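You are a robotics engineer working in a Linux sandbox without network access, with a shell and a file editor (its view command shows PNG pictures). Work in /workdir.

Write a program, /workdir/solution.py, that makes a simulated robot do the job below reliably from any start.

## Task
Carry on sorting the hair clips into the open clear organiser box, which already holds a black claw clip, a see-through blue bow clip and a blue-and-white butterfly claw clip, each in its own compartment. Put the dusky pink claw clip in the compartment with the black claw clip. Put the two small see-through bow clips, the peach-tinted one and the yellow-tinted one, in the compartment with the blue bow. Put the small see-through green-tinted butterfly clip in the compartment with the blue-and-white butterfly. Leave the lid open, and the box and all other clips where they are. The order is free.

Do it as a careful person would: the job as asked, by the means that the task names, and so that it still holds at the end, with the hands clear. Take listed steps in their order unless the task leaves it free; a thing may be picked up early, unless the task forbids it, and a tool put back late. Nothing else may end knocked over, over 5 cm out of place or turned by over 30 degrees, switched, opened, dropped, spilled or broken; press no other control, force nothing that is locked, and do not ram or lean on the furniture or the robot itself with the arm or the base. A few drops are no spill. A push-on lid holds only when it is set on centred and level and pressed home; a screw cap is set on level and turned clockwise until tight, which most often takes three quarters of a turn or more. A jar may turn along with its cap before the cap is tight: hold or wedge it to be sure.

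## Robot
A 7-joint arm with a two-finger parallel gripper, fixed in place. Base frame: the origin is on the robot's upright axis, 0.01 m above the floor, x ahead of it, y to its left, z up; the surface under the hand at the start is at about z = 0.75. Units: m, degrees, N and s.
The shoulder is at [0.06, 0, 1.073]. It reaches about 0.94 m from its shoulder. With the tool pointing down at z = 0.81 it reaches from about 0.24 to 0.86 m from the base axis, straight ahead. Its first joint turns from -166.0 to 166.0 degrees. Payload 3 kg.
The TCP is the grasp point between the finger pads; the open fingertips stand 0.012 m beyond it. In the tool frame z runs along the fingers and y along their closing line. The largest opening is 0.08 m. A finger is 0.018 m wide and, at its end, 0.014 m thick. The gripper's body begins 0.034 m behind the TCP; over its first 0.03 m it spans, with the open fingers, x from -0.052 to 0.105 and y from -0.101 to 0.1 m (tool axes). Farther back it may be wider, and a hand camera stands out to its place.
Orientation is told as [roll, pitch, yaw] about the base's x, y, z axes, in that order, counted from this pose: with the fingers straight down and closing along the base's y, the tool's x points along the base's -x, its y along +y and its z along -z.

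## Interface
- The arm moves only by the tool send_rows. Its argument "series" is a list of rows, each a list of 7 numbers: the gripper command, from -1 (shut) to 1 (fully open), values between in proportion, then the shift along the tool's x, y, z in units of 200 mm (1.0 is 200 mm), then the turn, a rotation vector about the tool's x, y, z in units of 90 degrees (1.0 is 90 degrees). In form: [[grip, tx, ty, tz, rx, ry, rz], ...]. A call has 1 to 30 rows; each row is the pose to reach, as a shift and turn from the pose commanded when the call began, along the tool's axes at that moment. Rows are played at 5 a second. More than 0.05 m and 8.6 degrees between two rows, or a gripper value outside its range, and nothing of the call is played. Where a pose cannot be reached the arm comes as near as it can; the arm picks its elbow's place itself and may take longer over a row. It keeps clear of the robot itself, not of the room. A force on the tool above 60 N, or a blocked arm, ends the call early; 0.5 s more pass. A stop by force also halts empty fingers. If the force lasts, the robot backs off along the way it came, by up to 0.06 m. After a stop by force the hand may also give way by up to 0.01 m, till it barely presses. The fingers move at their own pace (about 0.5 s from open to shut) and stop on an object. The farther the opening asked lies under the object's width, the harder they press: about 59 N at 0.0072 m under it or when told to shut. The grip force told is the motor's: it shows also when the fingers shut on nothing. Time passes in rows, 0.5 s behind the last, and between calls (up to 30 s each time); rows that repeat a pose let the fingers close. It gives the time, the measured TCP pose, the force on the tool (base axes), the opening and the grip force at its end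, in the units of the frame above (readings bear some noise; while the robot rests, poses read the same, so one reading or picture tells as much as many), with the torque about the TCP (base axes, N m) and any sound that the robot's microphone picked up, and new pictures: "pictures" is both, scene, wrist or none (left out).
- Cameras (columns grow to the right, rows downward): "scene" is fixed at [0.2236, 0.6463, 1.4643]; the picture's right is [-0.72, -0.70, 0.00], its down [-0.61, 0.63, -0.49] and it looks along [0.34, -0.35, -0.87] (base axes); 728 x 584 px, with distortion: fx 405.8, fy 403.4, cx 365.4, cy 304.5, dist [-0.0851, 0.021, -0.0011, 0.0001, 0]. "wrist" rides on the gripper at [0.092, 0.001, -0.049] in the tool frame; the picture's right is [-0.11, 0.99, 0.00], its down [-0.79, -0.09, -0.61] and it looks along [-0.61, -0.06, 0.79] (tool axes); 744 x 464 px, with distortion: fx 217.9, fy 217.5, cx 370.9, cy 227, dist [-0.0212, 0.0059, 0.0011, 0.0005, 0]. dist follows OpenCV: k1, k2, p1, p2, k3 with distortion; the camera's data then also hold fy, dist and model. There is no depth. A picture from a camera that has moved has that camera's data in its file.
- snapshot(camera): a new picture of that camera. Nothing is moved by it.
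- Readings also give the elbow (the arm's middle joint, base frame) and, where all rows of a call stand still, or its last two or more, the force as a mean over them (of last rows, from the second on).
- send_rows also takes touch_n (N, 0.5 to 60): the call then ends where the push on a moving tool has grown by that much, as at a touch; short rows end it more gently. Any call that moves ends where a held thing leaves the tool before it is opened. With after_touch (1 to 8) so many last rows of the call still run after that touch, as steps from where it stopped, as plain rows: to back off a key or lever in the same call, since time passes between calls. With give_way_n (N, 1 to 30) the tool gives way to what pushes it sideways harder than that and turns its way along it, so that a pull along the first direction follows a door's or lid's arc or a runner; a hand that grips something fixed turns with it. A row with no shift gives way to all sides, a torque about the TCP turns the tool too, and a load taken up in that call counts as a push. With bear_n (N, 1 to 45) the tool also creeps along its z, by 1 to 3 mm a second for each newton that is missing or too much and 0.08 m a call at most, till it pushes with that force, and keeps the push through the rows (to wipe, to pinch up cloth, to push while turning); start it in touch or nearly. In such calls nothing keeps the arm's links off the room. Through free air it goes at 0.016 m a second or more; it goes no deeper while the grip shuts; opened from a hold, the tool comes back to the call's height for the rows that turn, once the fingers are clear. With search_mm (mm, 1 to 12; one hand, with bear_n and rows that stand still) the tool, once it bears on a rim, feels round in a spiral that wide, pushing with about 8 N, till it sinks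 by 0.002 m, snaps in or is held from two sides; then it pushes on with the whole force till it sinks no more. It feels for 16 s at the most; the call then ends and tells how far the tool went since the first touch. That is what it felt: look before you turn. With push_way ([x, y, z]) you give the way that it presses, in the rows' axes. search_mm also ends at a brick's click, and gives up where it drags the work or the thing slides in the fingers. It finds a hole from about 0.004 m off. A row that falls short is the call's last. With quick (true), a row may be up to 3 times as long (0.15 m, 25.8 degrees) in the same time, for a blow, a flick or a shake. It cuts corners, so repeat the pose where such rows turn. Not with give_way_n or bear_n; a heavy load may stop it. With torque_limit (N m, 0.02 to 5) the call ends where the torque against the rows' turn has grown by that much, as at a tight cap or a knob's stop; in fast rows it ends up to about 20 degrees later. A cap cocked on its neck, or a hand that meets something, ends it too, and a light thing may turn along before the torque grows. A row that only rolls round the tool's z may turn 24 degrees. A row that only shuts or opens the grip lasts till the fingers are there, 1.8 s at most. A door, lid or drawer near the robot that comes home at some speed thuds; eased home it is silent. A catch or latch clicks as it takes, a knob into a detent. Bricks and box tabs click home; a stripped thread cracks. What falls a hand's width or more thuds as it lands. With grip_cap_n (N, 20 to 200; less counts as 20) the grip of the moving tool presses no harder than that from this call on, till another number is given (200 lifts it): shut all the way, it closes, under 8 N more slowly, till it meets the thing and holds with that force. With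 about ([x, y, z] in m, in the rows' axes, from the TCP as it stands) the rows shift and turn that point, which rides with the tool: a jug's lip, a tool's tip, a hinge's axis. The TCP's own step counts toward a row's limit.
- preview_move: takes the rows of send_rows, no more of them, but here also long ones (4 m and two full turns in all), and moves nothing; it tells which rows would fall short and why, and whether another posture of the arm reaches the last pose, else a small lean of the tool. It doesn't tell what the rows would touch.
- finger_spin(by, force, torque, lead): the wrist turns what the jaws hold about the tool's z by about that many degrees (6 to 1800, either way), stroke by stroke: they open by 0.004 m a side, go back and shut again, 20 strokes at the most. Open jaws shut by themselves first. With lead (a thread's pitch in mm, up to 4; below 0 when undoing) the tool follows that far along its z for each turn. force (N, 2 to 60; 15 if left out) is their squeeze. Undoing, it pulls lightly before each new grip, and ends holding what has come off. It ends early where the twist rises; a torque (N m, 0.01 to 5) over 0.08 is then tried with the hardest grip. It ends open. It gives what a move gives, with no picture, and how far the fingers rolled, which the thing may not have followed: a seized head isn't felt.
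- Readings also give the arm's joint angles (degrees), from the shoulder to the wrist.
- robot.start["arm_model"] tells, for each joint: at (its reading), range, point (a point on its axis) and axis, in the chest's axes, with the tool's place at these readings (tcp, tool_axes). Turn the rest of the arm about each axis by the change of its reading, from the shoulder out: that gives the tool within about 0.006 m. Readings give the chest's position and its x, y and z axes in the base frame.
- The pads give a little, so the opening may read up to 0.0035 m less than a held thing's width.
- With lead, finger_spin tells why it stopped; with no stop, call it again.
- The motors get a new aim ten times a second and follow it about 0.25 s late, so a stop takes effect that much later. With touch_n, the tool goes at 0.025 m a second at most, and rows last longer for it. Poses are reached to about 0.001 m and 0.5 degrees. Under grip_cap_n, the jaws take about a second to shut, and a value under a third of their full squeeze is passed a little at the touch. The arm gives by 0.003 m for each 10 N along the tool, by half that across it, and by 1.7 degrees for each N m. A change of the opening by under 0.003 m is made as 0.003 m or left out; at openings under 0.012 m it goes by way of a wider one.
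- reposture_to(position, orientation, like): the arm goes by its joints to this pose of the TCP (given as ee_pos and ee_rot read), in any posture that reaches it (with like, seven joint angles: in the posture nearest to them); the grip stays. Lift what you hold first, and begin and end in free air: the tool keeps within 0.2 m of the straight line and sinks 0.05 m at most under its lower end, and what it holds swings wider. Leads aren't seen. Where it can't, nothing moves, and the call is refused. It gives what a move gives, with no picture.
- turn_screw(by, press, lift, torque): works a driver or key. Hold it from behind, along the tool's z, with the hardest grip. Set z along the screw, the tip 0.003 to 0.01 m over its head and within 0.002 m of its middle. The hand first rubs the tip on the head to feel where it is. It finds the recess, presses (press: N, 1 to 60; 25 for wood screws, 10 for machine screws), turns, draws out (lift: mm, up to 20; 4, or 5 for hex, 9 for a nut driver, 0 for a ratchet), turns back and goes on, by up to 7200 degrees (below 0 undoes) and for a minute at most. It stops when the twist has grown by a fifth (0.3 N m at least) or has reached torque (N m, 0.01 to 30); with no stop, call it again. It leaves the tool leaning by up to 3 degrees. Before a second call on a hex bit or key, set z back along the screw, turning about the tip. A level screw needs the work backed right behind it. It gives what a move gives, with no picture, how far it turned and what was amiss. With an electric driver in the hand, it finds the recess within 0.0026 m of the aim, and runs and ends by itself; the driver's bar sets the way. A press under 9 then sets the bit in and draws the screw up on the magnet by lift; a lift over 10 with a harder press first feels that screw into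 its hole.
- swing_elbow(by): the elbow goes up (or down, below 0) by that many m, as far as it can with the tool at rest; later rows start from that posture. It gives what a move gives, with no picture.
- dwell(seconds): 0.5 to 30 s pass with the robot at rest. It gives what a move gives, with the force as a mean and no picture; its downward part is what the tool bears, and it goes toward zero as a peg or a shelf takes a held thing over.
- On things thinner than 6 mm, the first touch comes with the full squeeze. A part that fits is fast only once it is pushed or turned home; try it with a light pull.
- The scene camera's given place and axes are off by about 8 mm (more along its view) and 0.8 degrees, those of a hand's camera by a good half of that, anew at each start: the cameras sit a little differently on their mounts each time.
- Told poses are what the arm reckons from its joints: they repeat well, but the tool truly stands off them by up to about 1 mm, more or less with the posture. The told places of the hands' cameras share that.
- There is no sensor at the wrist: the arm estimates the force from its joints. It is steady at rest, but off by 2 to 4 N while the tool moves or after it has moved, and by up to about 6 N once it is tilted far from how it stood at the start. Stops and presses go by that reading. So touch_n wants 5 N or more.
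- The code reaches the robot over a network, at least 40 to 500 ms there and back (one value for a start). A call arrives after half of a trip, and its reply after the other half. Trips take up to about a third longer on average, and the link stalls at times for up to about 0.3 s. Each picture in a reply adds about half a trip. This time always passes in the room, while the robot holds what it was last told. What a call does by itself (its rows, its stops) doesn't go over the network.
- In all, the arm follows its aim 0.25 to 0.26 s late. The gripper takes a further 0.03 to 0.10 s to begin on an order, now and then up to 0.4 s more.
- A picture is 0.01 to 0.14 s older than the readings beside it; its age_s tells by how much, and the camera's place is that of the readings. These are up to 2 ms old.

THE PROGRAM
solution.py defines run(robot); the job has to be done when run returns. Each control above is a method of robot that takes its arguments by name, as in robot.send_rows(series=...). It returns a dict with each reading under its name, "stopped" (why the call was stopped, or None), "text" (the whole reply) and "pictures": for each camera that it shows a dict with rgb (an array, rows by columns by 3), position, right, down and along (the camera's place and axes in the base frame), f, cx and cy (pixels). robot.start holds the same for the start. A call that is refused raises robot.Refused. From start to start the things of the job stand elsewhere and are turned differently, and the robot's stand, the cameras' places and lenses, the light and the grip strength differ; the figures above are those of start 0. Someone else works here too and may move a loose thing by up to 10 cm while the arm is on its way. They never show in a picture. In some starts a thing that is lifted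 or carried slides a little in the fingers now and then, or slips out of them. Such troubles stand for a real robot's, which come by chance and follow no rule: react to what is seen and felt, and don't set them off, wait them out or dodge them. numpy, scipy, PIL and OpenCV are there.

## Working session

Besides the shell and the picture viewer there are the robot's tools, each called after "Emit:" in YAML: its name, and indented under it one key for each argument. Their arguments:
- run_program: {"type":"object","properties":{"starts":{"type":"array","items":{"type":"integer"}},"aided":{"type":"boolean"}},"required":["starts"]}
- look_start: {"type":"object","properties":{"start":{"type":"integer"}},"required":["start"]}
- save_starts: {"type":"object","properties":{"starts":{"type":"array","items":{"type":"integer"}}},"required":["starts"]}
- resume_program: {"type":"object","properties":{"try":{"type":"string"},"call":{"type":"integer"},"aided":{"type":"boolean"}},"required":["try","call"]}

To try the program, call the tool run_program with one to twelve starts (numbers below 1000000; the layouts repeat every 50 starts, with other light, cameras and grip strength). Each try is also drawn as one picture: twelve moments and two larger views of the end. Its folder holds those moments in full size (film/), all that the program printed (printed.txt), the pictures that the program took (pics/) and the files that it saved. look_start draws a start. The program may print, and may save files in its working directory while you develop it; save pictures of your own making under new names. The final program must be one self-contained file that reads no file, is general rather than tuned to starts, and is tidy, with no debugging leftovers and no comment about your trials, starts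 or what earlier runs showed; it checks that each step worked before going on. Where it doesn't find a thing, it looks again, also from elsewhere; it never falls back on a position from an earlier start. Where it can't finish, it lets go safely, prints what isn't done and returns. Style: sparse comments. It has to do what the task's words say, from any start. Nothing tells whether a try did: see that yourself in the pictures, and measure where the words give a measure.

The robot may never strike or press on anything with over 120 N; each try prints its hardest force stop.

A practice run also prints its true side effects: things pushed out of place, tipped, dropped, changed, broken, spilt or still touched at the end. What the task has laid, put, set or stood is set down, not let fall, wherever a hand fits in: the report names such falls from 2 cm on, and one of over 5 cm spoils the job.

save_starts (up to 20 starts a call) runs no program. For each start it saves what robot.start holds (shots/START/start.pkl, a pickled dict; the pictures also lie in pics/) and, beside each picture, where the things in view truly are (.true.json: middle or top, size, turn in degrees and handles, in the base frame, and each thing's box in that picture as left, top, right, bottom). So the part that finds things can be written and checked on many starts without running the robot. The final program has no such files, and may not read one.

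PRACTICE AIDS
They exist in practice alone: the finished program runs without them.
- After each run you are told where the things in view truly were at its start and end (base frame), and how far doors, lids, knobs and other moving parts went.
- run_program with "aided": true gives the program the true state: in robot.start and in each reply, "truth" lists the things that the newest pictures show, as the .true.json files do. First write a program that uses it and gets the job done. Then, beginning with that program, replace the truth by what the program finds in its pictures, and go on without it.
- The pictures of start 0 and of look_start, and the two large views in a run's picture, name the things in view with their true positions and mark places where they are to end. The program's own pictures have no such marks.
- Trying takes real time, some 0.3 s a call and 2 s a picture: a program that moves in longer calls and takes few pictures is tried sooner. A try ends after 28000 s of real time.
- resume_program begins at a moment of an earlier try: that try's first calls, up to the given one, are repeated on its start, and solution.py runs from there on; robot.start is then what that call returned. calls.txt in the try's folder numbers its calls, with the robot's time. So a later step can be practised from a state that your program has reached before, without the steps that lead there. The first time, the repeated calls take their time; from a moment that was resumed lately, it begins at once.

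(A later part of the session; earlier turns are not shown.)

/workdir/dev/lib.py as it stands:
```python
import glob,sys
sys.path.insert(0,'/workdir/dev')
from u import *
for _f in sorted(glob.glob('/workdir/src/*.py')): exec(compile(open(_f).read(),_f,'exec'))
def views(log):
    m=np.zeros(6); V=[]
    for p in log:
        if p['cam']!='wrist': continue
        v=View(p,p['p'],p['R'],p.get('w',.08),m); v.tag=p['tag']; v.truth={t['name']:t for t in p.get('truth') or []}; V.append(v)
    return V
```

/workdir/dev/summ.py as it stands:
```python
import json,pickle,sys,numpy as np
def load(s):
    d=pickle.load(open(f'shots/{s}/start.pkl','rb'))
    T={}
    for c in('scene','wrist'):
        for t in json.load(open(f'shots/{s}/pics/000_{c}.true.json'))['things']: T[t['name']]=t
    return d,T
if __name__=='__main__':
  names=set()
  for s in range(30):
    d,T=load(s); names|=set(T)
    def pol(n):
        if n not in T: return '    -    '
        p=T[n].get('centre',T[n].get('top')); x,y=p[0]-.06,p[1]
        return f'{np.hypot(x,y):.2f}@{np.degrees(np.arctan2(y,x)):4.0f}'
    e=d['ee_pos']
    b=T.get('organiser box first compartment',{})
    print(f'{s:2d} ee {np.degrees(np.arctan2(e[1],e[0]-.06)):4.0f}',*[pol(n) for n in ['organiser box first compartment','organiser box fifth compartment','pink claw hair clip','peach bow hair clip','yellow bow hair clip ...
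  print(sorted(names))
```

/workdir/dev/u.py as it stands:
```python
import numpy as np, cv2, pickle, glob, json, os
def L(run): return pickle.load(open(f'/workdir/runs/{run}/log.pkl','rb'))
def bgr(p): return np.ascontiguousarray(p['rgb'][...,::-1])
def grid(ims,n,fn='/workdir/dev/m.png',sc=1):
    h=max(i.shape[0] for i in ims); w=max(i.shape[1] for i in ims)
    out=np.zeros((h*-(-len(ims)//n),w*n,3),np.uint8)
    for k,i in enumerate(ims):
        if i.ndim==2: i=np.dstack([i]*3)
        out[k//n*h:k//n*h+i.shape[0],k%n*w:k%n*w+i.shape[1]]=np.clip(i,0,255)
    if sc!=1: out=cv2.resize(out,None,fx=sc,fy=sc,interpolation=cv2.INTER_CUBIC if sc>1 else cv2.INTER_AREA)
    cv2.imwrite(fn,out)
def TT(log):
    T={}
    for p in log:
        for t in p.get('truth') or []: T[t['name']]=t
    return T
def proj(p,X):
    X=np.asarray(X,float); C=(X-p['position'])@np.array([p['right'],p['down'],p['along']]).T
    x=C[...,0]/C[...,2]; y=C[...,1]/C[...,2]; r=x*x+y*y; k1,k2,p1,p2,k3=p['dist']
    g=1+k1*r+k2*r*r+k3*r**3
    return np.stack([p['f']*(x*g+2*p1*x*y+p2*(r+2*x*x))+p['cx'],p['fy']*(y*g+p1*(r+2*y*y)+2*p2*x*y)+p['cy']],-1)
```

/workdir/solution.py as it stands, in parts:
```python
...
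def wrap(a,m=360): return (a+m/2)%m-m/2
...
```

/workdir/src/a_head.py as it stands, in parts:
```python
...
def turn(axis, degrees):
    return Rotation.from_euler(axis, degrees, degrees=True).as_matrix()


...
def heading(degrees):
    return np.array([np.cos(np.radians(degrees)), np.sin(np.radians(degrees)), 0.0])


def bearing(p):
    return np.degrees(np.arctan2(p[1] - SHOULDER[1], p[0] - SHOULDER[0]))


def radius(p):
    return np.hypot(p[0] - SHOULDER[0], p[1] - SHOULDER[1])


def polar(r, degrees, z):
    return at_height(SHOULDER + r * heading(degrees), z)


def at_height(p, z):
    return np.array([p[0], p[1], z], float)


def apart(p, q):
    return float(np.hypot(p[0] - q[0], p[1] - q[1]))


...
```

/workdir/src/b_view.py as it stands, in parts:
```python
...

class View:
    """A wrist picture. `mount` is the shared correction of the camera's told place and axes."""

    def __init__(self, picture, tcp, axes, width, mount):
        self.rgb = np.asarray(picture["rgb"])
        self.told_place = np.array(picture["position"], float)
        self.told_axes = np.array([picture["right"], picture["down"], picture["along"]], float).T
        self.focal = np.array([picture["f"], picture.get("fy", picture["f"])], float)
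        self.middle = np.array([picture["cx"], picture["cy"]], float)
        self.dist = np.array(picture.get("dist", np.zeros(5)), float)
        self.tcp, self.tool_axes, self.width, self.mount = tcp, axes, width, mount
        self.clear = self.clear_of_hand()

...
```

View /workdir/dev/m.png

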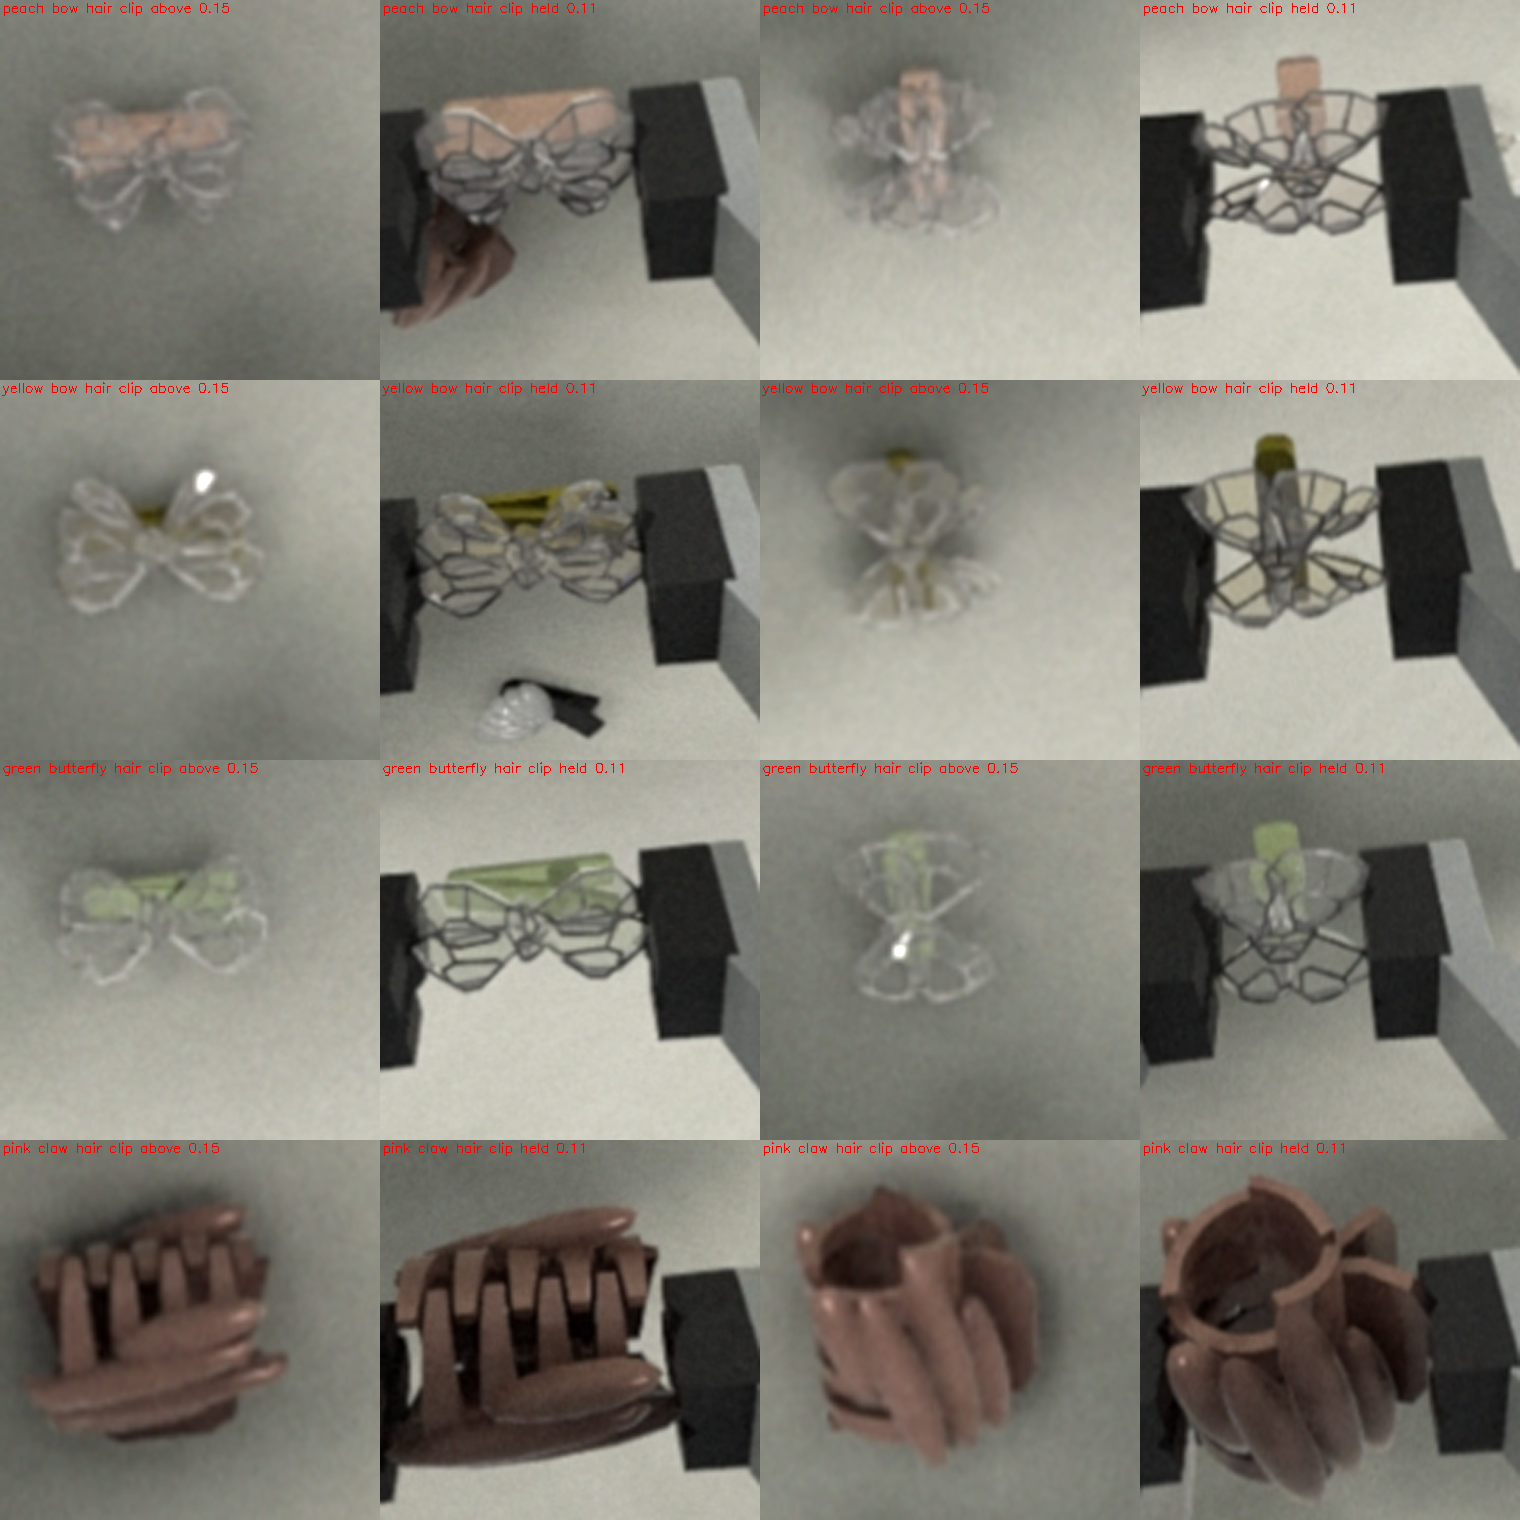

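```bash
cd /workdir && df -h . | tail -1 && cat > src/c_arm.py <<'EOF'

# ---------------------------------------------------------------- the arm

class Setback(Exception):
    """A step did not work; it may be tried again."""


class OutOfTime(Exception):
    pass


def tool_axes(p, spin, lean):
    """Spin 0 has the camera on the base's side; a lean points the fingers away from the base."""
    return turn("z", bearing(p)) @ turn("y", -lean) @ turn("z", spin) @ TOOL_DOWN


def stretch(p, lean):
    """Distance from the shoulder to the wrist."""
    sin, cos = np.sin(np.radians(lean)), np.cos(np.radians(lean))
    return np.hypot(radius(p) - 0.207 * sin - 0.088 * cos, p[2] + 0.207 * cos - 0.088 * sin - SHOULDER[2])


def least_lean(p, limit=0.712):
    leans = np.arange(0.0, 46.0)
    return leans[np.maximum(stretch(p, leans), limit).argmin()]


def within_reach(p, lean):
    radii = radius(p) - np.arange(0.0, 0.5, 0.002)
    spots = [polar(r, bearing(p), p[2]) for r in radii]
    return next((spot for spot in spots if stretch(spot, lean) <= 0.712), spots[-1])


class Arm:
    def __init__(self, robot):
        self.robot = robot
        self.calls_left = 900
        self.opening = 0.08
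        self.mount = np.zeros(6)
        self.read(robot.start)

    def read(self, reply):
        self.tcp = np.array(reply["ee_pos"], float)
        self.axes = Rotation.from_euler("xyz", reply["ee_rot"], degrees=True).as_matrix() @ TOOL_DOWN
        self.width = reply["width"]
        self.force = np.array(reply["wrist_force"], float)
        self.stopped = reply.get("stopped")
        rest = turn("z", -bearing(self.tcp)) @ self.axes @ TOOL_DOWN
        self.lean = np.degrees(np.arctan2(-rest[0, 2], rest[2, 2]))
        rest = turn("y", self.lean) @ rest
        self.spin = 45 + wrap(np.degrees(np.arctan2(rest[1, 0], rest[0, 0])) - 45)

    def send(self, poses, **options):
        self.calls_left -= 1
        if self.calls_left < 0:
            raise OutOfTime
        rows = [np.r_[self.opening / 0.04 - 1, (p - self.tcp) @ self.axes / 0.2,
                      Rotation.from_matrix(self.axes.T @ axes).as_rotvec(degrees=True) / 90].tolist()
                for p, axes in poses]
        self.read(self.robot.send_rows(series=rows, **options))

    def path(self, goal, spin, lean, step):
        """Poses on an arc round the base; most of a long roll is made first, on the spot."""
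        start = np.array([radius(self.tcp), bearing(self.tcp), self.tcp[2], self.spin, self.lean])
        end = np.array([radius(goal), bearing(goal), goal[2], spin, lean])
        _, swing, _, roll, tilt = np.abs(end - start)
        count = int(max(1.1 * np.linalg.norm(goal - self.tcp) / step, (swing + tilt) / 3.0)) + 1
        rolls = int(max(0.0, roll + swing + tilt - 7.5 * count) / 22)
        rolls = np.sign(spin - self.spin) * 22 * np.arange(1, rolls + 1)
        poses = [(self.tcp, self.axes @ turn("z", -angle)) for angle in rolls]
        start[3] += rolls[-1] if poses else 0
        count = max(count, int((abs(spin - start[3]) + swing + tilt) / 7.5) + 1)
        for state in np.linspace(start, end, count + 1)[1:]:
            poses.append((polar(*state[:3]), tool_axes(polar(*state[:3]), *state[3:])))
        return poses

    def move(self, goal, spin=None, lean=None, step=0.04, **options):
        """Returns whether the move ran to its end."""
        spin = self.spin if spin is None else spin
        lean = least_lean(goal) if lean is None else lean
        for _ in range(5):
            poses = self.path(goal, spin, lean, step)
            self.send(poses[:30], **options)
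            if self.stopped or len(poses) <= 30:
                break
        return not self.stopped

    def jaws(self, opening):
        self.opening = float(np.clip(opening, 0.0, 0.08))
        self.send([(self.tcp, self.axes)] * (3 if opening else 6), grip_cap_n=20)

    def look(self):
        picture = self.robot.snapshot(camera="wrist")["pictures"]["wrist"]
        return View(picture, self.tcp, self.axes, self.width, self.mount)
EOF
cat > dev/collect.py <<'EOF'

import pickle
def run(robot):
    a=Arm(robot); a.calls_left=120; log=[]; T={t['name']:t for t in robot.start['truth']}
    def shot(tag):
        o=robot.snapshot(camera='wrist'); pic=dict(o['pictures']['wrist'])
        pic.update(tag=tag,truth=o.get('truth'),p=a.tcp,R=a.axes,cam='wrist',w=a.width,p2=o.get('ee_pos'),stopped=a.stopped,clock=o.get('clock'),q=o.get('joint angles'))
        T.update({t['name']:t for t in o['truth']}); log.append(pic)
    try:
        b0=bearing(a.tcp)
        if 'organiser box first compartment' not in T: T.update({t['name']:t for t in robot.snapshot(camera='scene')['truth']})
        c=T['organiser box first compartment']; yaw=c['yaw']; C=np.array(c['top'])+.09375*heading(yaw); desk=C[2]-.003
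        sg=np.sign(bearing(C)-b0)
        for d in (-35,0,35,70):
            a.move(polar(.58,b0+sg*d,1.0),0); shot('sweep')
        for sp,off in ((-90,0),(0,0),(90,0),(180,0)):
            a.move(within_reach(at_height(C,desk+.14)-.03*tool_axes(C,sp,0)[:,0],15),sp); shot('box')
        b=bearing(C)
        for r,d,sp in ((.5,-5,90),(.5,22,90),(.5,49,90),(.75,45,90),(.75,25,90)):
            a.move(polar(r,b+d,desk+.19),sp); shot('survey')
        spins=[90,0,-90]
        for n in ['pink claw','peach bow','yellow bow','green butterfly','clear shell','pink bear','lilac flower','silver bow']:
            if n+' hair clip' not in T: continue
            p=within_reach(at_height(T[n+' hair clip']['centre'],desk+.085),25)
            for sp in (spins if n=='pink claw' else spins[::2]):
                a.move(p,sp); shot(n)
            spins=spins[::-1]
        others=[t.get('centre',t.get('top')) for t in T.values() if 'centre' in t or 'top' in t]
        cand=[polar(r,b+d,desk+.024) for r in (.62,.68,.74) for d in (20,25,30)]
        p=max(cand,key=lambda p:min(apart(p,q) for q in others))
        a.jaws(.002); a.move(p+.06*UP,0); a.move(p,0); a.move(p-.02*UP,0,step=.002,touch_n=5)
        log[0]['touch']=a.tcp-TIP*UP; a.move(p+.06*UP,0)
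    finally:
        pickle.dump(log,open('log.pkl','wb'))
EOF
cat src/*.py dev/collect.py > solution.py && python3 -c "import solution"
```

```text
/dev/vda        252G  1.8G   80G   3% /
```

Emit:
run_program:
  starts: [13,19]
  aided: true

```text
start 13: the program ran to its end; ended at 88 s after 65 calls; force stops 0; side effects: none; picture: runs/011_start13/film.png
truly, at the start (base frame, m): pink claw hair clip middle [0.614, 0.496, 0.774], turned -18.0 degrees; organiser box first compartment top [0.73, 0.409, 0.771], turned -77.0 degrees; peach bow hair clip middle [0.525, 0.404, 0.774], turned 2.0 degrees; organiser box third compartment top [0.747, 0.336, 0.771], turned -77.0 degrees; green butterfly hair clip middle [0.618, 0.627, 0.774], turned 116.0 degrees; organiser box fifth compartment top [0.764, 0.263, 0.771], turned -77.0 degrees; yellow bow hair clip middle [0.62, 0.711, 0.774], turned -125.0 degrees; cream spotted bow hair clip middle [0.522, 0.237, 0.777], turned 5.0 degrees; silver bow hair clip middle [0.513, 0.207, 0.775], turned -34.0 degrees; pink bear hair clip middle [0.545, 0.271, 0.776], turned -82.0 degrees; cream spotted bow hair clip jaw middle [0.518, 0.238, 0.77], turned to -0.0 degrees (shut 0.0, open 24.0); long pale pink hair clip middle [0.567, 0.254, 0.774], turned 8.0 degrees; black flat hair clip jaw middle [0.589, 0.306, 0.779], turned to -0.0 degrees (shut 0.0, open 26.0); blue star hair clip middle [0.58, 0.282, 0.775], turned -93.0 degrees; black flat hair clip middle [0.594, 0.299, 0.776], turned -33.0 degrees; lilac flower hair clip middle [0.596, 0.256, 0.781], turned 18.0 degrees
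truly, at the end (base frame, m): pink claw hair clip middle [0.614, 0.496, 0.774], turned -18.0 degrees; organiser box first compartment top [0.73, 0.409, 0.771], turned -77.0 degrees; peach bow hair clip middle [0.525, 0.404, 0.774], turned 2.0 degrees; green butterfly hair clip middle [0.618, 0.627, 0.774], turned 116.0 degrees; yellow bow hair clip middle [0.62, 0.711, 0.774], turned -125.0 degrees; clear shell hair clip jaw middle [0.547, 0.567, 0.769], turned to -0.0 degrees (shut 0.0, open 24.0); clear shell hair clip middle [0.549, 0.564, 0.775], turned -43.0 degrees; pink claw hair clip jaw middle [0.615, 0.498, 0.788], turned to -0.0 degrees (shut 0.0, open 52.0); black claw hair clip jaw middle [0.752, 0.414, 0.785], turned to -0.0 degrees (shut 0.0, open 52.0); black claw hair clip middle [0.75, 0.414, 0.776], turned -80.0 degrees; clear organiser box middle [0.748, 0.317, 0.795], turned -77.0 degrees
truly, parts that move: cream spotted bow hair clip jaw turns from 0 (shut) to 24 (open) degrees: -0 at the start, -0 to -0 on the way, -0 at the end; black flat hair clip jaw turns from 0 (shut) to 26 (open) degrees: -0 at the start, -0 to -0 on the way, -0 at the end; pink claw hair clip jaw turns from 0 (shut) to 52 (open) degrees: -0 at the start, -0 to -0 on the way, -0 at the end; clear shell hair clip jaw turns from 0 (shut) to 24 (open) degrees: -0 at the start, -0 to -0 on the way, -0 at the end; pink bear hair clip jaw turns from 0 (shut) to 24 (open) degrees: -0 at the start, -0 to -0 on the way, -0 at the end; blue star hair clip jaw turns from 0 (shut) to 24 (open) degrees: -0 at the start, -0 to -0 on the way, -0 at the end; pink plush hair clip jaw turns from 0 (shut) to 24 (open) degrees: -0 at the start, -0 to -0 on the way, -0 at the end; pink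 flat hair clip jaw turns from 0 (shut) to 26 (open) degrees: -0 at the start, -0 to -0 on the way, -0 at the end

start 19: the program ran to its end; ended at 113 s after 65 calls; force stops 0; side effects: none; picture: runs/011_start19/film.png
truly, at the start (base frame, m): pink claw hair clip middle [0.62, 0.37, 0.774], turned -29.0 degrees; organiser box first compartment top [0.737, 0.261, 0.77], turned -100.0 degrees; peach bow hair clip middle [0.52, 0.35, 0.774], turned 179.0 degrees; organiser box third compartment top [0.724, 0.187, 0.77], turned -100.0 degrees; green butterfly hair clip middle [0.645, 0.537, 0.774], turned -68.0 degrees; organiser box fifth compartment top [0.71, 0.113, 0.77], turned -100.0 degrees; yellow bow hair clip middle [0.543, 0.259, 0.774], turned 157.0 degrees; clear shell hair clip middle [0.612, 0.457, 0.774], turned -136.0 degrees; pink claw hair clip jaw middle [0.621, 0.373, 0.787], turned to -0.0 degrees (shut 0.0, open 52.0)
truly, at the end (base frame, m): pink claw hair clip middle [0.62, 0.37, 0.774], turned -29.0 degrees; organiser box first compartment top [0.737, 0.261, 0.77], turned -100.0 degrees; peach bow hair clip middle [0.52, 0.35, 0.774], turned 179.0 degrees; organiser box third compartment top [0.724, 0.187, 0.77], turned -100.0 degrees; green butterfly hair clip middle [0.645, 0.537, 0.774], turned -68.0 degrees; organiser box fifth compartment top [0.71, 0.113, 0.77], turned -100.0 degrees; yellow bow hair clip middle [0.543, 0.259, 0.774], turned 157.0 degrees; clear shell hair clip middle [0.612, 0.457, 0.774], turned -136.0 degrees; pink claw hair clip jaw middle [0.621, 0.373, 0.787], turned to -0.0 degrees (shut 0.0, open 52.0); yellow bow hair clip jaw middle [0.543, 0.258, 0.768], turned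 to -0.0 degrees (shut 0.0, open 24.0); frosted flat hair clip jaw middle [0.599, 0.154, 0.773], turned to -0.0 degrees (shut 0.0, open 26.0); black claw hair clip jaw middle [0.759, 0.257, 0.785], turned to -0.0 degrees (shut 0.0, open 52.0); black claw hair clip middle [0.757, 0.257, 0.776], turned -103.0 degrees; lilac flower hair clip middle [0.581, 0.132, 0.78], turned 12.0 degrees; cream spotted bow hair clip middle [0.505, 0.121, 0.776], turned 0.0 degrees; clear organiser box middle [0.717, 0.169, 0.795], turned -100.0 degrees
truly, parts that move: pink claw hair clip jaw turns from 0 (shut) to 52 (open) degrees: -0 at the start, -0 to -0 on the way, -0 at the end; clear shell hair clip jaw turns from 0 (shut) to 24 (open) degrees: -0 at the start, -0 to -0 on the way, -0 at the end; black flat hair clip jaw turns from 0 (shut) to 26 (open) degrees: -0 at the start, -0 to -0 on the way, -0 at the end; frosted flat hair clip jaw turns from 0 (shut) to 26 (open) degrees: -0 at the start, -0 to -0 on the way, -0 at the end; pink plush hair clip jaw turns from 0 (shut) to 24 (open) degrees: -0 at the start, -0 to -0 on the way, -0 at the end; pink flat hair clip jaw turns from 0 (shut) to 26 (open) degrees: -0 at the start, -0 to -0 on the way, -0 at the end; blue flat hair clip jaw turns from 0 (shut) to 26 (open) degrees: -0 at the start, -0 to -0 on the way, -0 at the end; pink basket left handle turns from 0 (shut) to 100 (open) degrees: -0 at the start, -0 to -0 on the way, -0 at the end
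```

```bash
cd /workdir && python3 -c "
import sys; sys.path.insert(0,'dev')
from u import *
l=L('011_start19'); print([(p['tag'],p['clock']) for p in l]); print(l[3]['p'],l[3]['p2'],l[0]['touch'])
print([np.round((p['p']-p['p2'])*1e3,1) for p in l][:12])
grid([bgr(p) for p in l[:12]],3,sc=.75)
"
```

```text
[('sweep', None), ('sweep', None), ('sweep', None), ('sweep', None), ('box', None), ('box', None), ('box', None), ('box', None), ('survey', None), ('survey', None), ('survey', None), ('survey', None), ('survey', None), ('pink claw', None), ('pink claw', None), ('pink claw', None), ('peach bow', None), ('peach bow', None), ('yellow bow', None), ('yellow bow', None), ('green butterfly', None), ('green butterfly', None), ('clear shell', None), ('clear shell', None), ('pink bear', None), ('pink bear', None), ('lilac flower', None), ('lilac flower', None), ('silver bow', None), ('silver bow', None)]
[ 0.6378 -0.0545  1.0005] None [0.5031 0.4334 0.7679]Traceback (most recent call last):
  File "<string>", line 5, in <module>
    print([np.round((p['p']-p['p2'])*1e3,1) for p in l][:12])
                     ~~~~~~^~~~~~~~
TypeError: unsupported operand type(s) for -: 'float' and 'NoneType'
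```

View /workdir/dev/m.png

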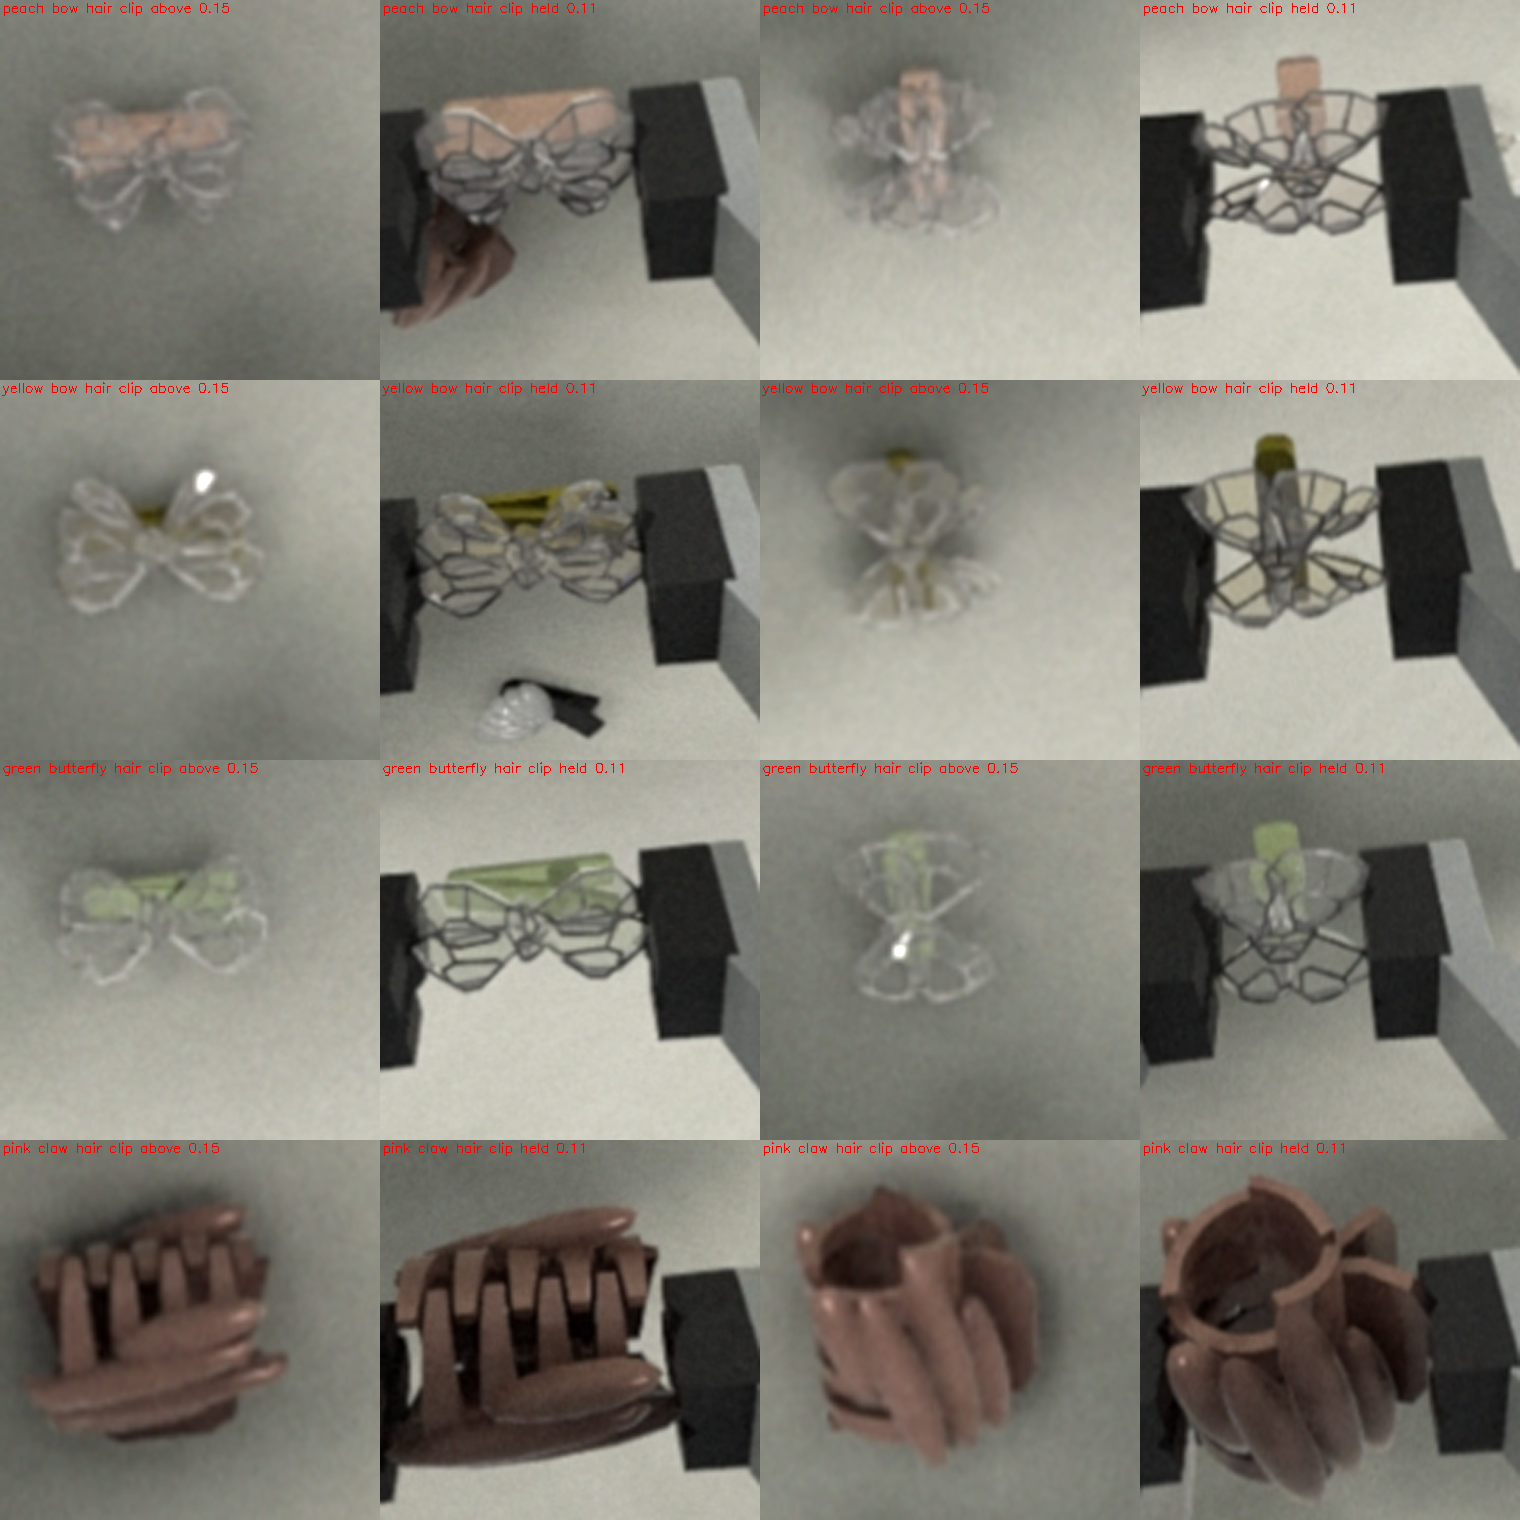

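```bash
cd /workdir && python3 -c "
import sys; sys.path.insert(0,'dev')
from lib import *
l=L('011_start19')
c=np.array([p['R'].T@(p['position']-p['p']) for p in l]); print(np.round((c-np.median(c,0))*1e3,1).T)
c=np.array([p['R'].T@(p['right']) for p in l]); print(np.round((c-np.median(c,0))*57.3,2).T[0])
grid([bgr(p) for p in l[:12]],3,sc=.75)
"
```

```text
[[ 0.2 -0.3 -0.3 -0.   0.2  0.  -0.   0.3 -0.5  0.2  0.1 -0.1  0.1  0.2
  -0.2  0.1 -0.6  0.  -0.3 -0.5 -0.3  0.3  0.2  0.   0.2  0.1 -0.4 -0.3
  -0.3 -0.5]
 [ 0.1  0.6  0.1  0.  -0.  -0.   0.1 -0.  -1.   0.  -0.   0.2 -0.6 -0.1
  -0.4  0.3  0.3 -0.1 -0.6 -0.1 -0.   0.2 -0.7 -0.6  0.2  0.1  0.4 -0.3
   0.1  0.4]
 [-0.1 -0.2  0.1  0.2  0.5 -0.  -0.  -0.1 -0.3 -0.3  0.   0.1 -0.2  0.1
  -0.1  0.3  0.3  0.1 -0.1 -0.2 -0.1 -0.4  0.5  0.3  0.5  0.2  0.2 -0.
  -0.   0. ]]
[-0.12  0.05  0.01  0.08 -0.03 -0.22 -0.14 -0.17  0.18 -0.05 -0.03  0.01
 -0.03  0.03  0.24 -0.06 -0.04 -0.1   0.06  0.14 -0.01 -0.17  0.04  0.23
  0.03 -0.13  0.04  0.19  0.05 -0.19]
```

View /workdir/dev/m.png

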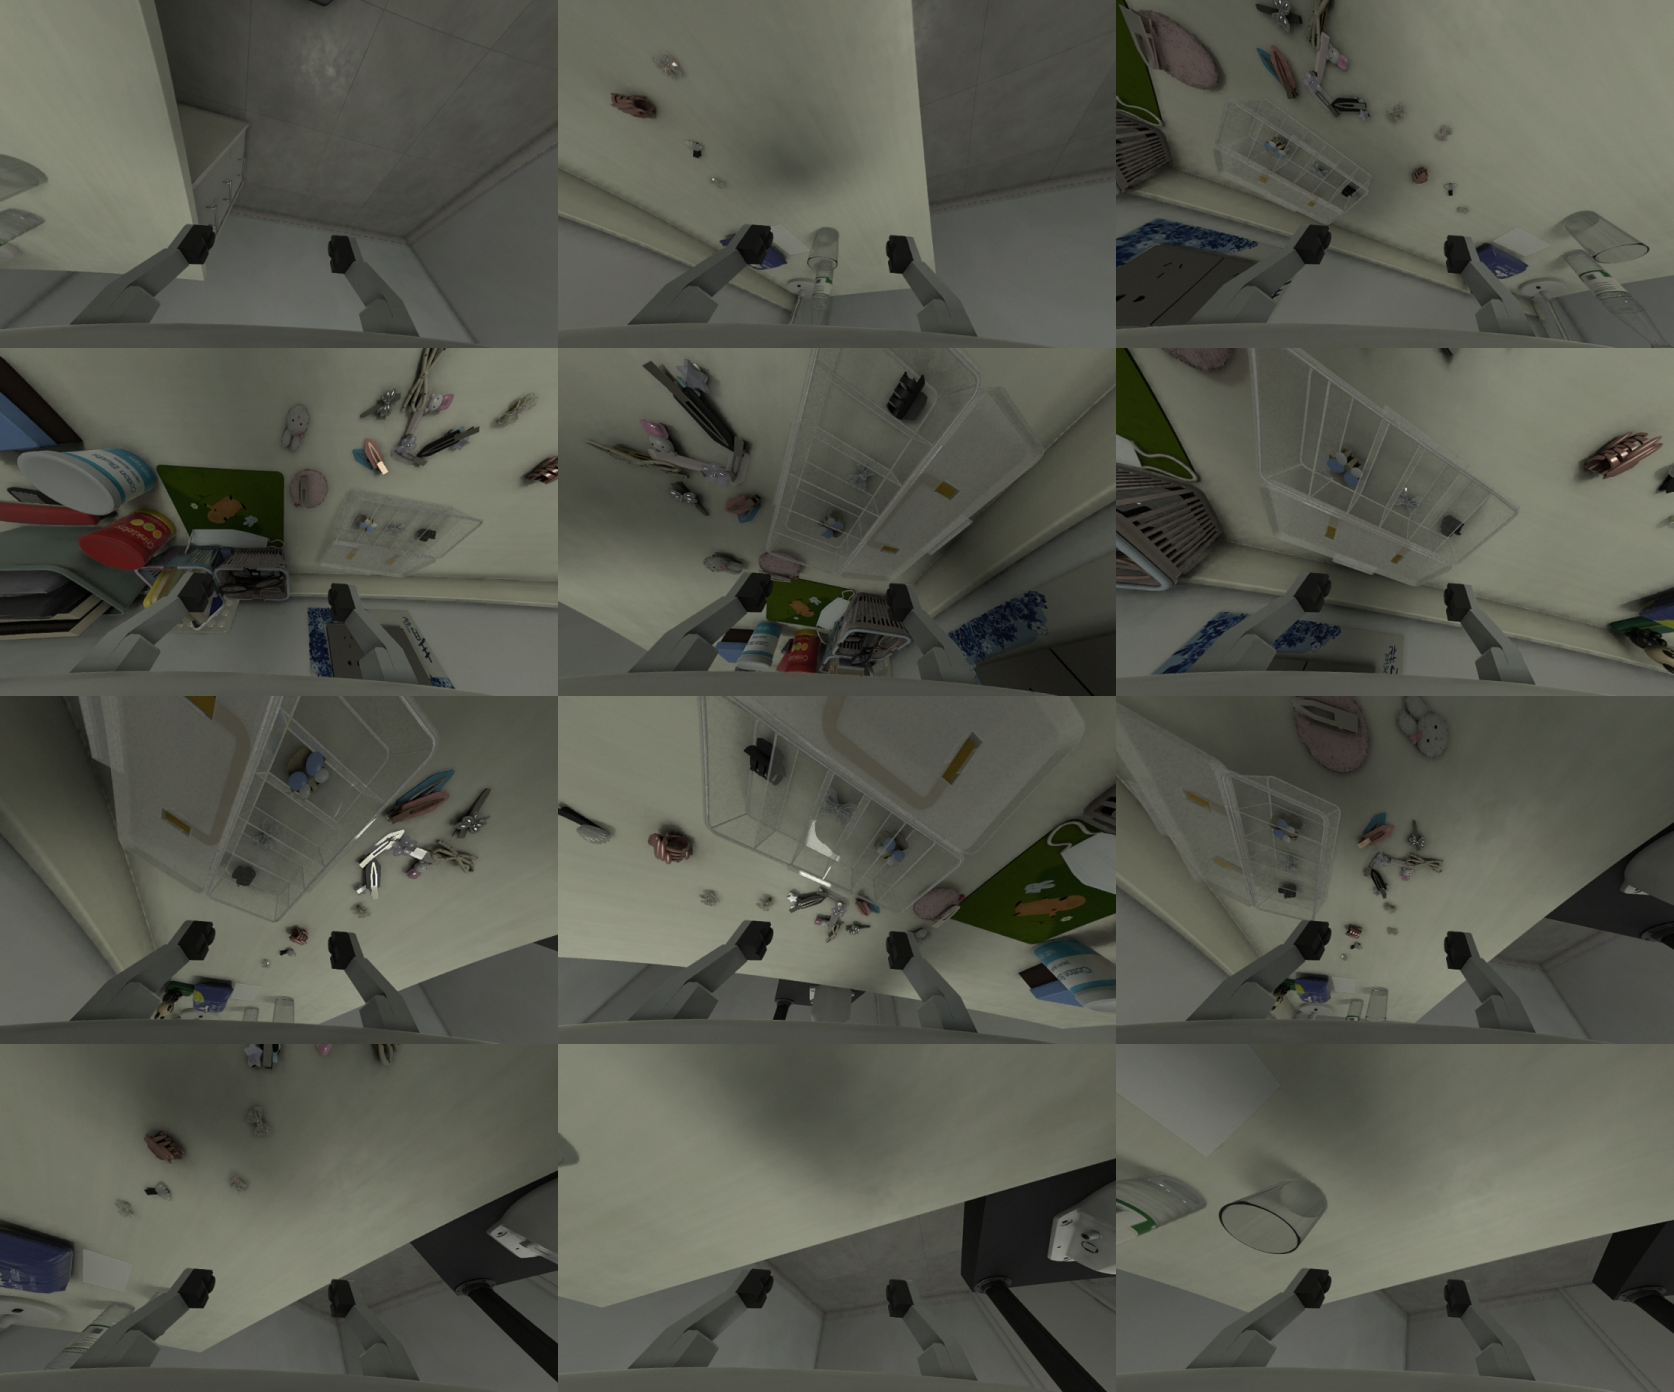

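```bash
cd /workdir && python3 -c "
import sys; sys.path.insert(0,'dev')
from lib import *
from summ import load
np.set_printoptions(precision=2,suppress=True,linewidth=170)
R={}
for s in range(30):
    d,T=load(s); c=T['organiser box first compartment']; yaw=c['yaw']; C=np.array(c['top'])+.09375*heading(yaw)
    for n,t in T.items():
        p=t.get('centre',t.get('top'))
        if p is None or 'jaw' in n: continue
        R.setdefault(n,[]).append([radius(p),bearing(p)-bearing(C),(p-C)@heading(yaw),(p-C)@heading(yaw+90),apart(p,C),t.get('foot_top_z',[0,t.get('top_z',0)])[1]-C[2]])
for n,r in R.items():
    r=np.array(r); print('%-34s'%n,len(r),r.min(0),r.max(0))
"
```

```text
pink claw hair clip                30 [ 0.6  13.99 -0.24 -0.15  0.17  0.02] [ 0.76 20.35 -0.15 -0.01  0.26  0.02]
organiser box first compartment    30 [ 0.64  6.26 -0.09 -0.    0.09 -0.77] [ 0.8   7.85 -0.09  0.    0.09 -0.75]
peach bow hair clip                30 [ 0.44 -1.07 -0.38 -0.33  0.13  0.01] [ 0.89 36.59 -0.06  0.01  0.41  0.01]
organiser box third compartment    28 [ 0.66  1.27 -0.02 -0.    0.02 -0.77] [ 0.81  1.56 -0.02  0.    0.02 -0.75]
green butterfly hair clip          29 [ 0.45 -3.51 -0.41 -0.3   0.16  0.01] [ 0.89 32.42  0.02  0.14  0.42  0.01]
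organiser box fifth compartment    28 [ 0.66 -4.72  0.06 -0.    0.06 -0.77] [ 0.84 -3.65  0.06  0.    0.06 -0.75]
yellow bow hair clip               30 [  0.41 -10.69  -0.44  -0.32   0.14   0.01] [ 0.91 37.2   0.11  0.07  0.45  0.01]
clear shell hair clip              5 [ 0.55 20.86 -0.3  -0.16  0.25  0.01] [ 0.73 26.15 -0.24 -0.07  0.32  0.01]
pink bear hair clip                12 [ 0.5  -2.75 -0.03 -0.21  0.18  0.01] [ 0.64  5.32  0.05 -0.18  0.21  0.01]
silver bow hair clip               17 [  0.41 -11.78   0.02  -0.28   0.2    0.01] [ 0.66  5.    0.15 -0.19  0.3   0.01]
cream spotted bow hair clip        16 [ 0.46 -6.1  -0.01 -0.24  0.21  0.02] [ 0.63  2.84  0.09 -0.21  0.24  0.02]
blue star hair clip                11 [ 0.53 -1.77 -0.04 -0.17  0.14  0.01] [ 0.68  3.9   0.04 -0.14  0.18  0.01]
long pale pink hair clip           11 [ 0.52 -4.04 -0.01 -0.19  0.16  0.01] [ 0.67  2.24  0.07 -0.16  0.19  0.01]
black flat hair clip               7 [ 0.55  0.41 -0.05 -0.16  0.13  0.  ] [ 0.63  5.46  0.03 -0.12  0.16  0.02]
lilac flower hair clip             9 [ 0.55 -3.67  0.   -0.16  0.13  0.02] [ 0.7   1.26  0.07 -0.13  0.17  0.02]
white plush rabbit                 10 [  0.51 -22.13   0.16  -0.22   0.26   0.02] [  0.59 -13.9    0.24  -0.11   0.29   0.03]
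pink plush hair clip               9 [  0.61 -18.22   0.16  -0.13   0.19   0.03] [  0.68 -13.1    0.21  -0.02   0.22   0.03]
pink plush                         5 [  0.61 -15.4    0.15  -0.1    0.18   0.02] [  0.68 -12.23   0.19  -0.02   0.2    0.02]
cotton bud tub lid                 4 [  0.68 -47.65   0.52  -0.17   0.52   0.09] [  0.73 -44.46   0.58   0.02   0.58   0.09]
blue flat hair clip                9 [  0.51 -12.09   0.06  -0.17   0.16  -0.  ] [ 0.63 -5.96  0.15 -0.11  0.21  0.  ]
pink flat hair clip                10 [  0.51 -11.21   0.05  -0.18   0.14   0.01] [ 0.64 -4.96  0.14 -0.1   0.21  0.01]
tumbler                            2 [ 0.72 58.46 -0.75 -0.08  0.71  0.09] [ 0.82 61.02 -0.7  -0.01  0.75  0.09]
lid                                1 [ 0.93 55.5  -0.77  0.1   0.78  0.21] [ 0.93 55.5  -0.77  0.1   0.78  0.21]
water bottle                       1 [ 0.93 55.5  -0.77  0.1   0.78  0.21] [ 0.93 55.5  -0.77  0.1   0.78  0.21]
cotton bud tub                     1 [  0.68 -44.46   0.52   0.02   0.52   0.08] [  0.68 -44.46   0.52   0.02   0.52   0.08]
blue gift box lid                  1 [  0.63 -59.4    0.65  -0.09   0.66   0.05] [  0.63 -59.4    0.65  -0.09   0.66   0.05]
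```

```bash
cd /workdir && python3 - <<'EOF'
import re
s=open('src/c_arm.py').read()
s=s.replace('''        self.read(robot.start)

    def read(self, reply):
        self.tcp = np.array(reply["ee_pos"], float)
        self.axes = Rotation.from_euler("xyz", reply["ee_rot"], degrees=True).as_matrix() @ TOOL_DOWN
        self.width = reply["width"]
        self.force = np.array(reply["wrist_force"], float)
        self.stopped = reply.get("stopped")
        rest''','''        self.read(robot.start)
        place, axes = camera_pose(robot.start["pictures"]["wrist"])
        self.camera_place, self.camera_axes = (place - self.tcp) @ self.axes, self.axes.T @ axes

    def read(self, reply):
        self.width = reply["width"]
        self.force = np.array(reply["wrist_force"], float)
        self.stopped = reply.get("stopped")
        self.set_pose(np.array(reply["ee_pos"], float), turn("xyz", reply["ee_rot"]) @ TOOL_DOWN)

    def set_pose(self, tcp, axes):
        self.tcp, self.axes = tcp, axes
        rest''')
s=s.replace('''["pictures"]["wrist"]
        return View''','''["pictures"]["wrist"]
        place, axes = camera_pose(picture)
        axes = axes @ self.camera_axes.T
        self.set_pose(place - axes @ self.camera_place, axes)
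        return View''')
open('src/c_arm.py','w').write(s)
s=open('src/b_view.py').read()
s=s.replace('''class View:''','''def camera_pose(picture):
    axes = np.array([picture["right"], picture["down"], picture["along"]], float).T
    return np.array(picture["position"], float), Rotation.from_matrix(axes).as_matrix()


class View:''')
s=s.replace('''        self.told_place = np.array(picture["position"], float)
        self.told_axes = np.array([picture["right"], picture["down"], picture["along"]], float).T
''','''        self.told_place, self.told_axes = camera_pose(picture)
''')
open('src/b_view.py','w').write(s)
s=open('dev/collect.py').read()
s=s.replace("((.5,-5,90),(.5,22,90),(.5,49,90),(.75,45,90),(.75,25,90))","((.5,-22,90),(.52,3,90),(.55,28,90),(.76,30,90),(.76,12,90))")
s=s.replace("pic=dict(o['pictures']['wrist'])\n","""pic=dict(o['pictures']['wrist']); pic['p0']=a.tcp
        place,axes=camera_pose(pic); axes=axes@a.camera_axes.T; a.set_pose(place-axes@a.camera_place,axes)
        if tag=='box': pic['p1']=robot.dwell(seconds=.5)['ee_pos']
""")
open('dev/collect.py','w').write(s)
EOF
python3 -c "
import pickle
d=pickle.load(open('shots/3/start.pkl','rb'))['pictures']['wrist']; print({k:v for k,v in d.items() if k!='rgb'})"
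cat src/*.py dev/collect.py > solution.py && python3 -c "import solution"
```

```text
{'position': array([0.3059, 0.0204, 1.1623]), 'right': array([-0.0125,  0.9986,  0.0524]), 'down': array([ 0.8036, -0.0212,  0.5949]), 'along': array([ 0.5951,  0.0495, -0.8022]), 'f': 224.9, 'cx': 368.1, 'cy': 223.6, 'fy': 224.9, 'dist': array([-0.0145,  0.0079, -0.0008,  0.0006,  0.    ]), 'model': 'radial', 'age_s': 0.099}
```

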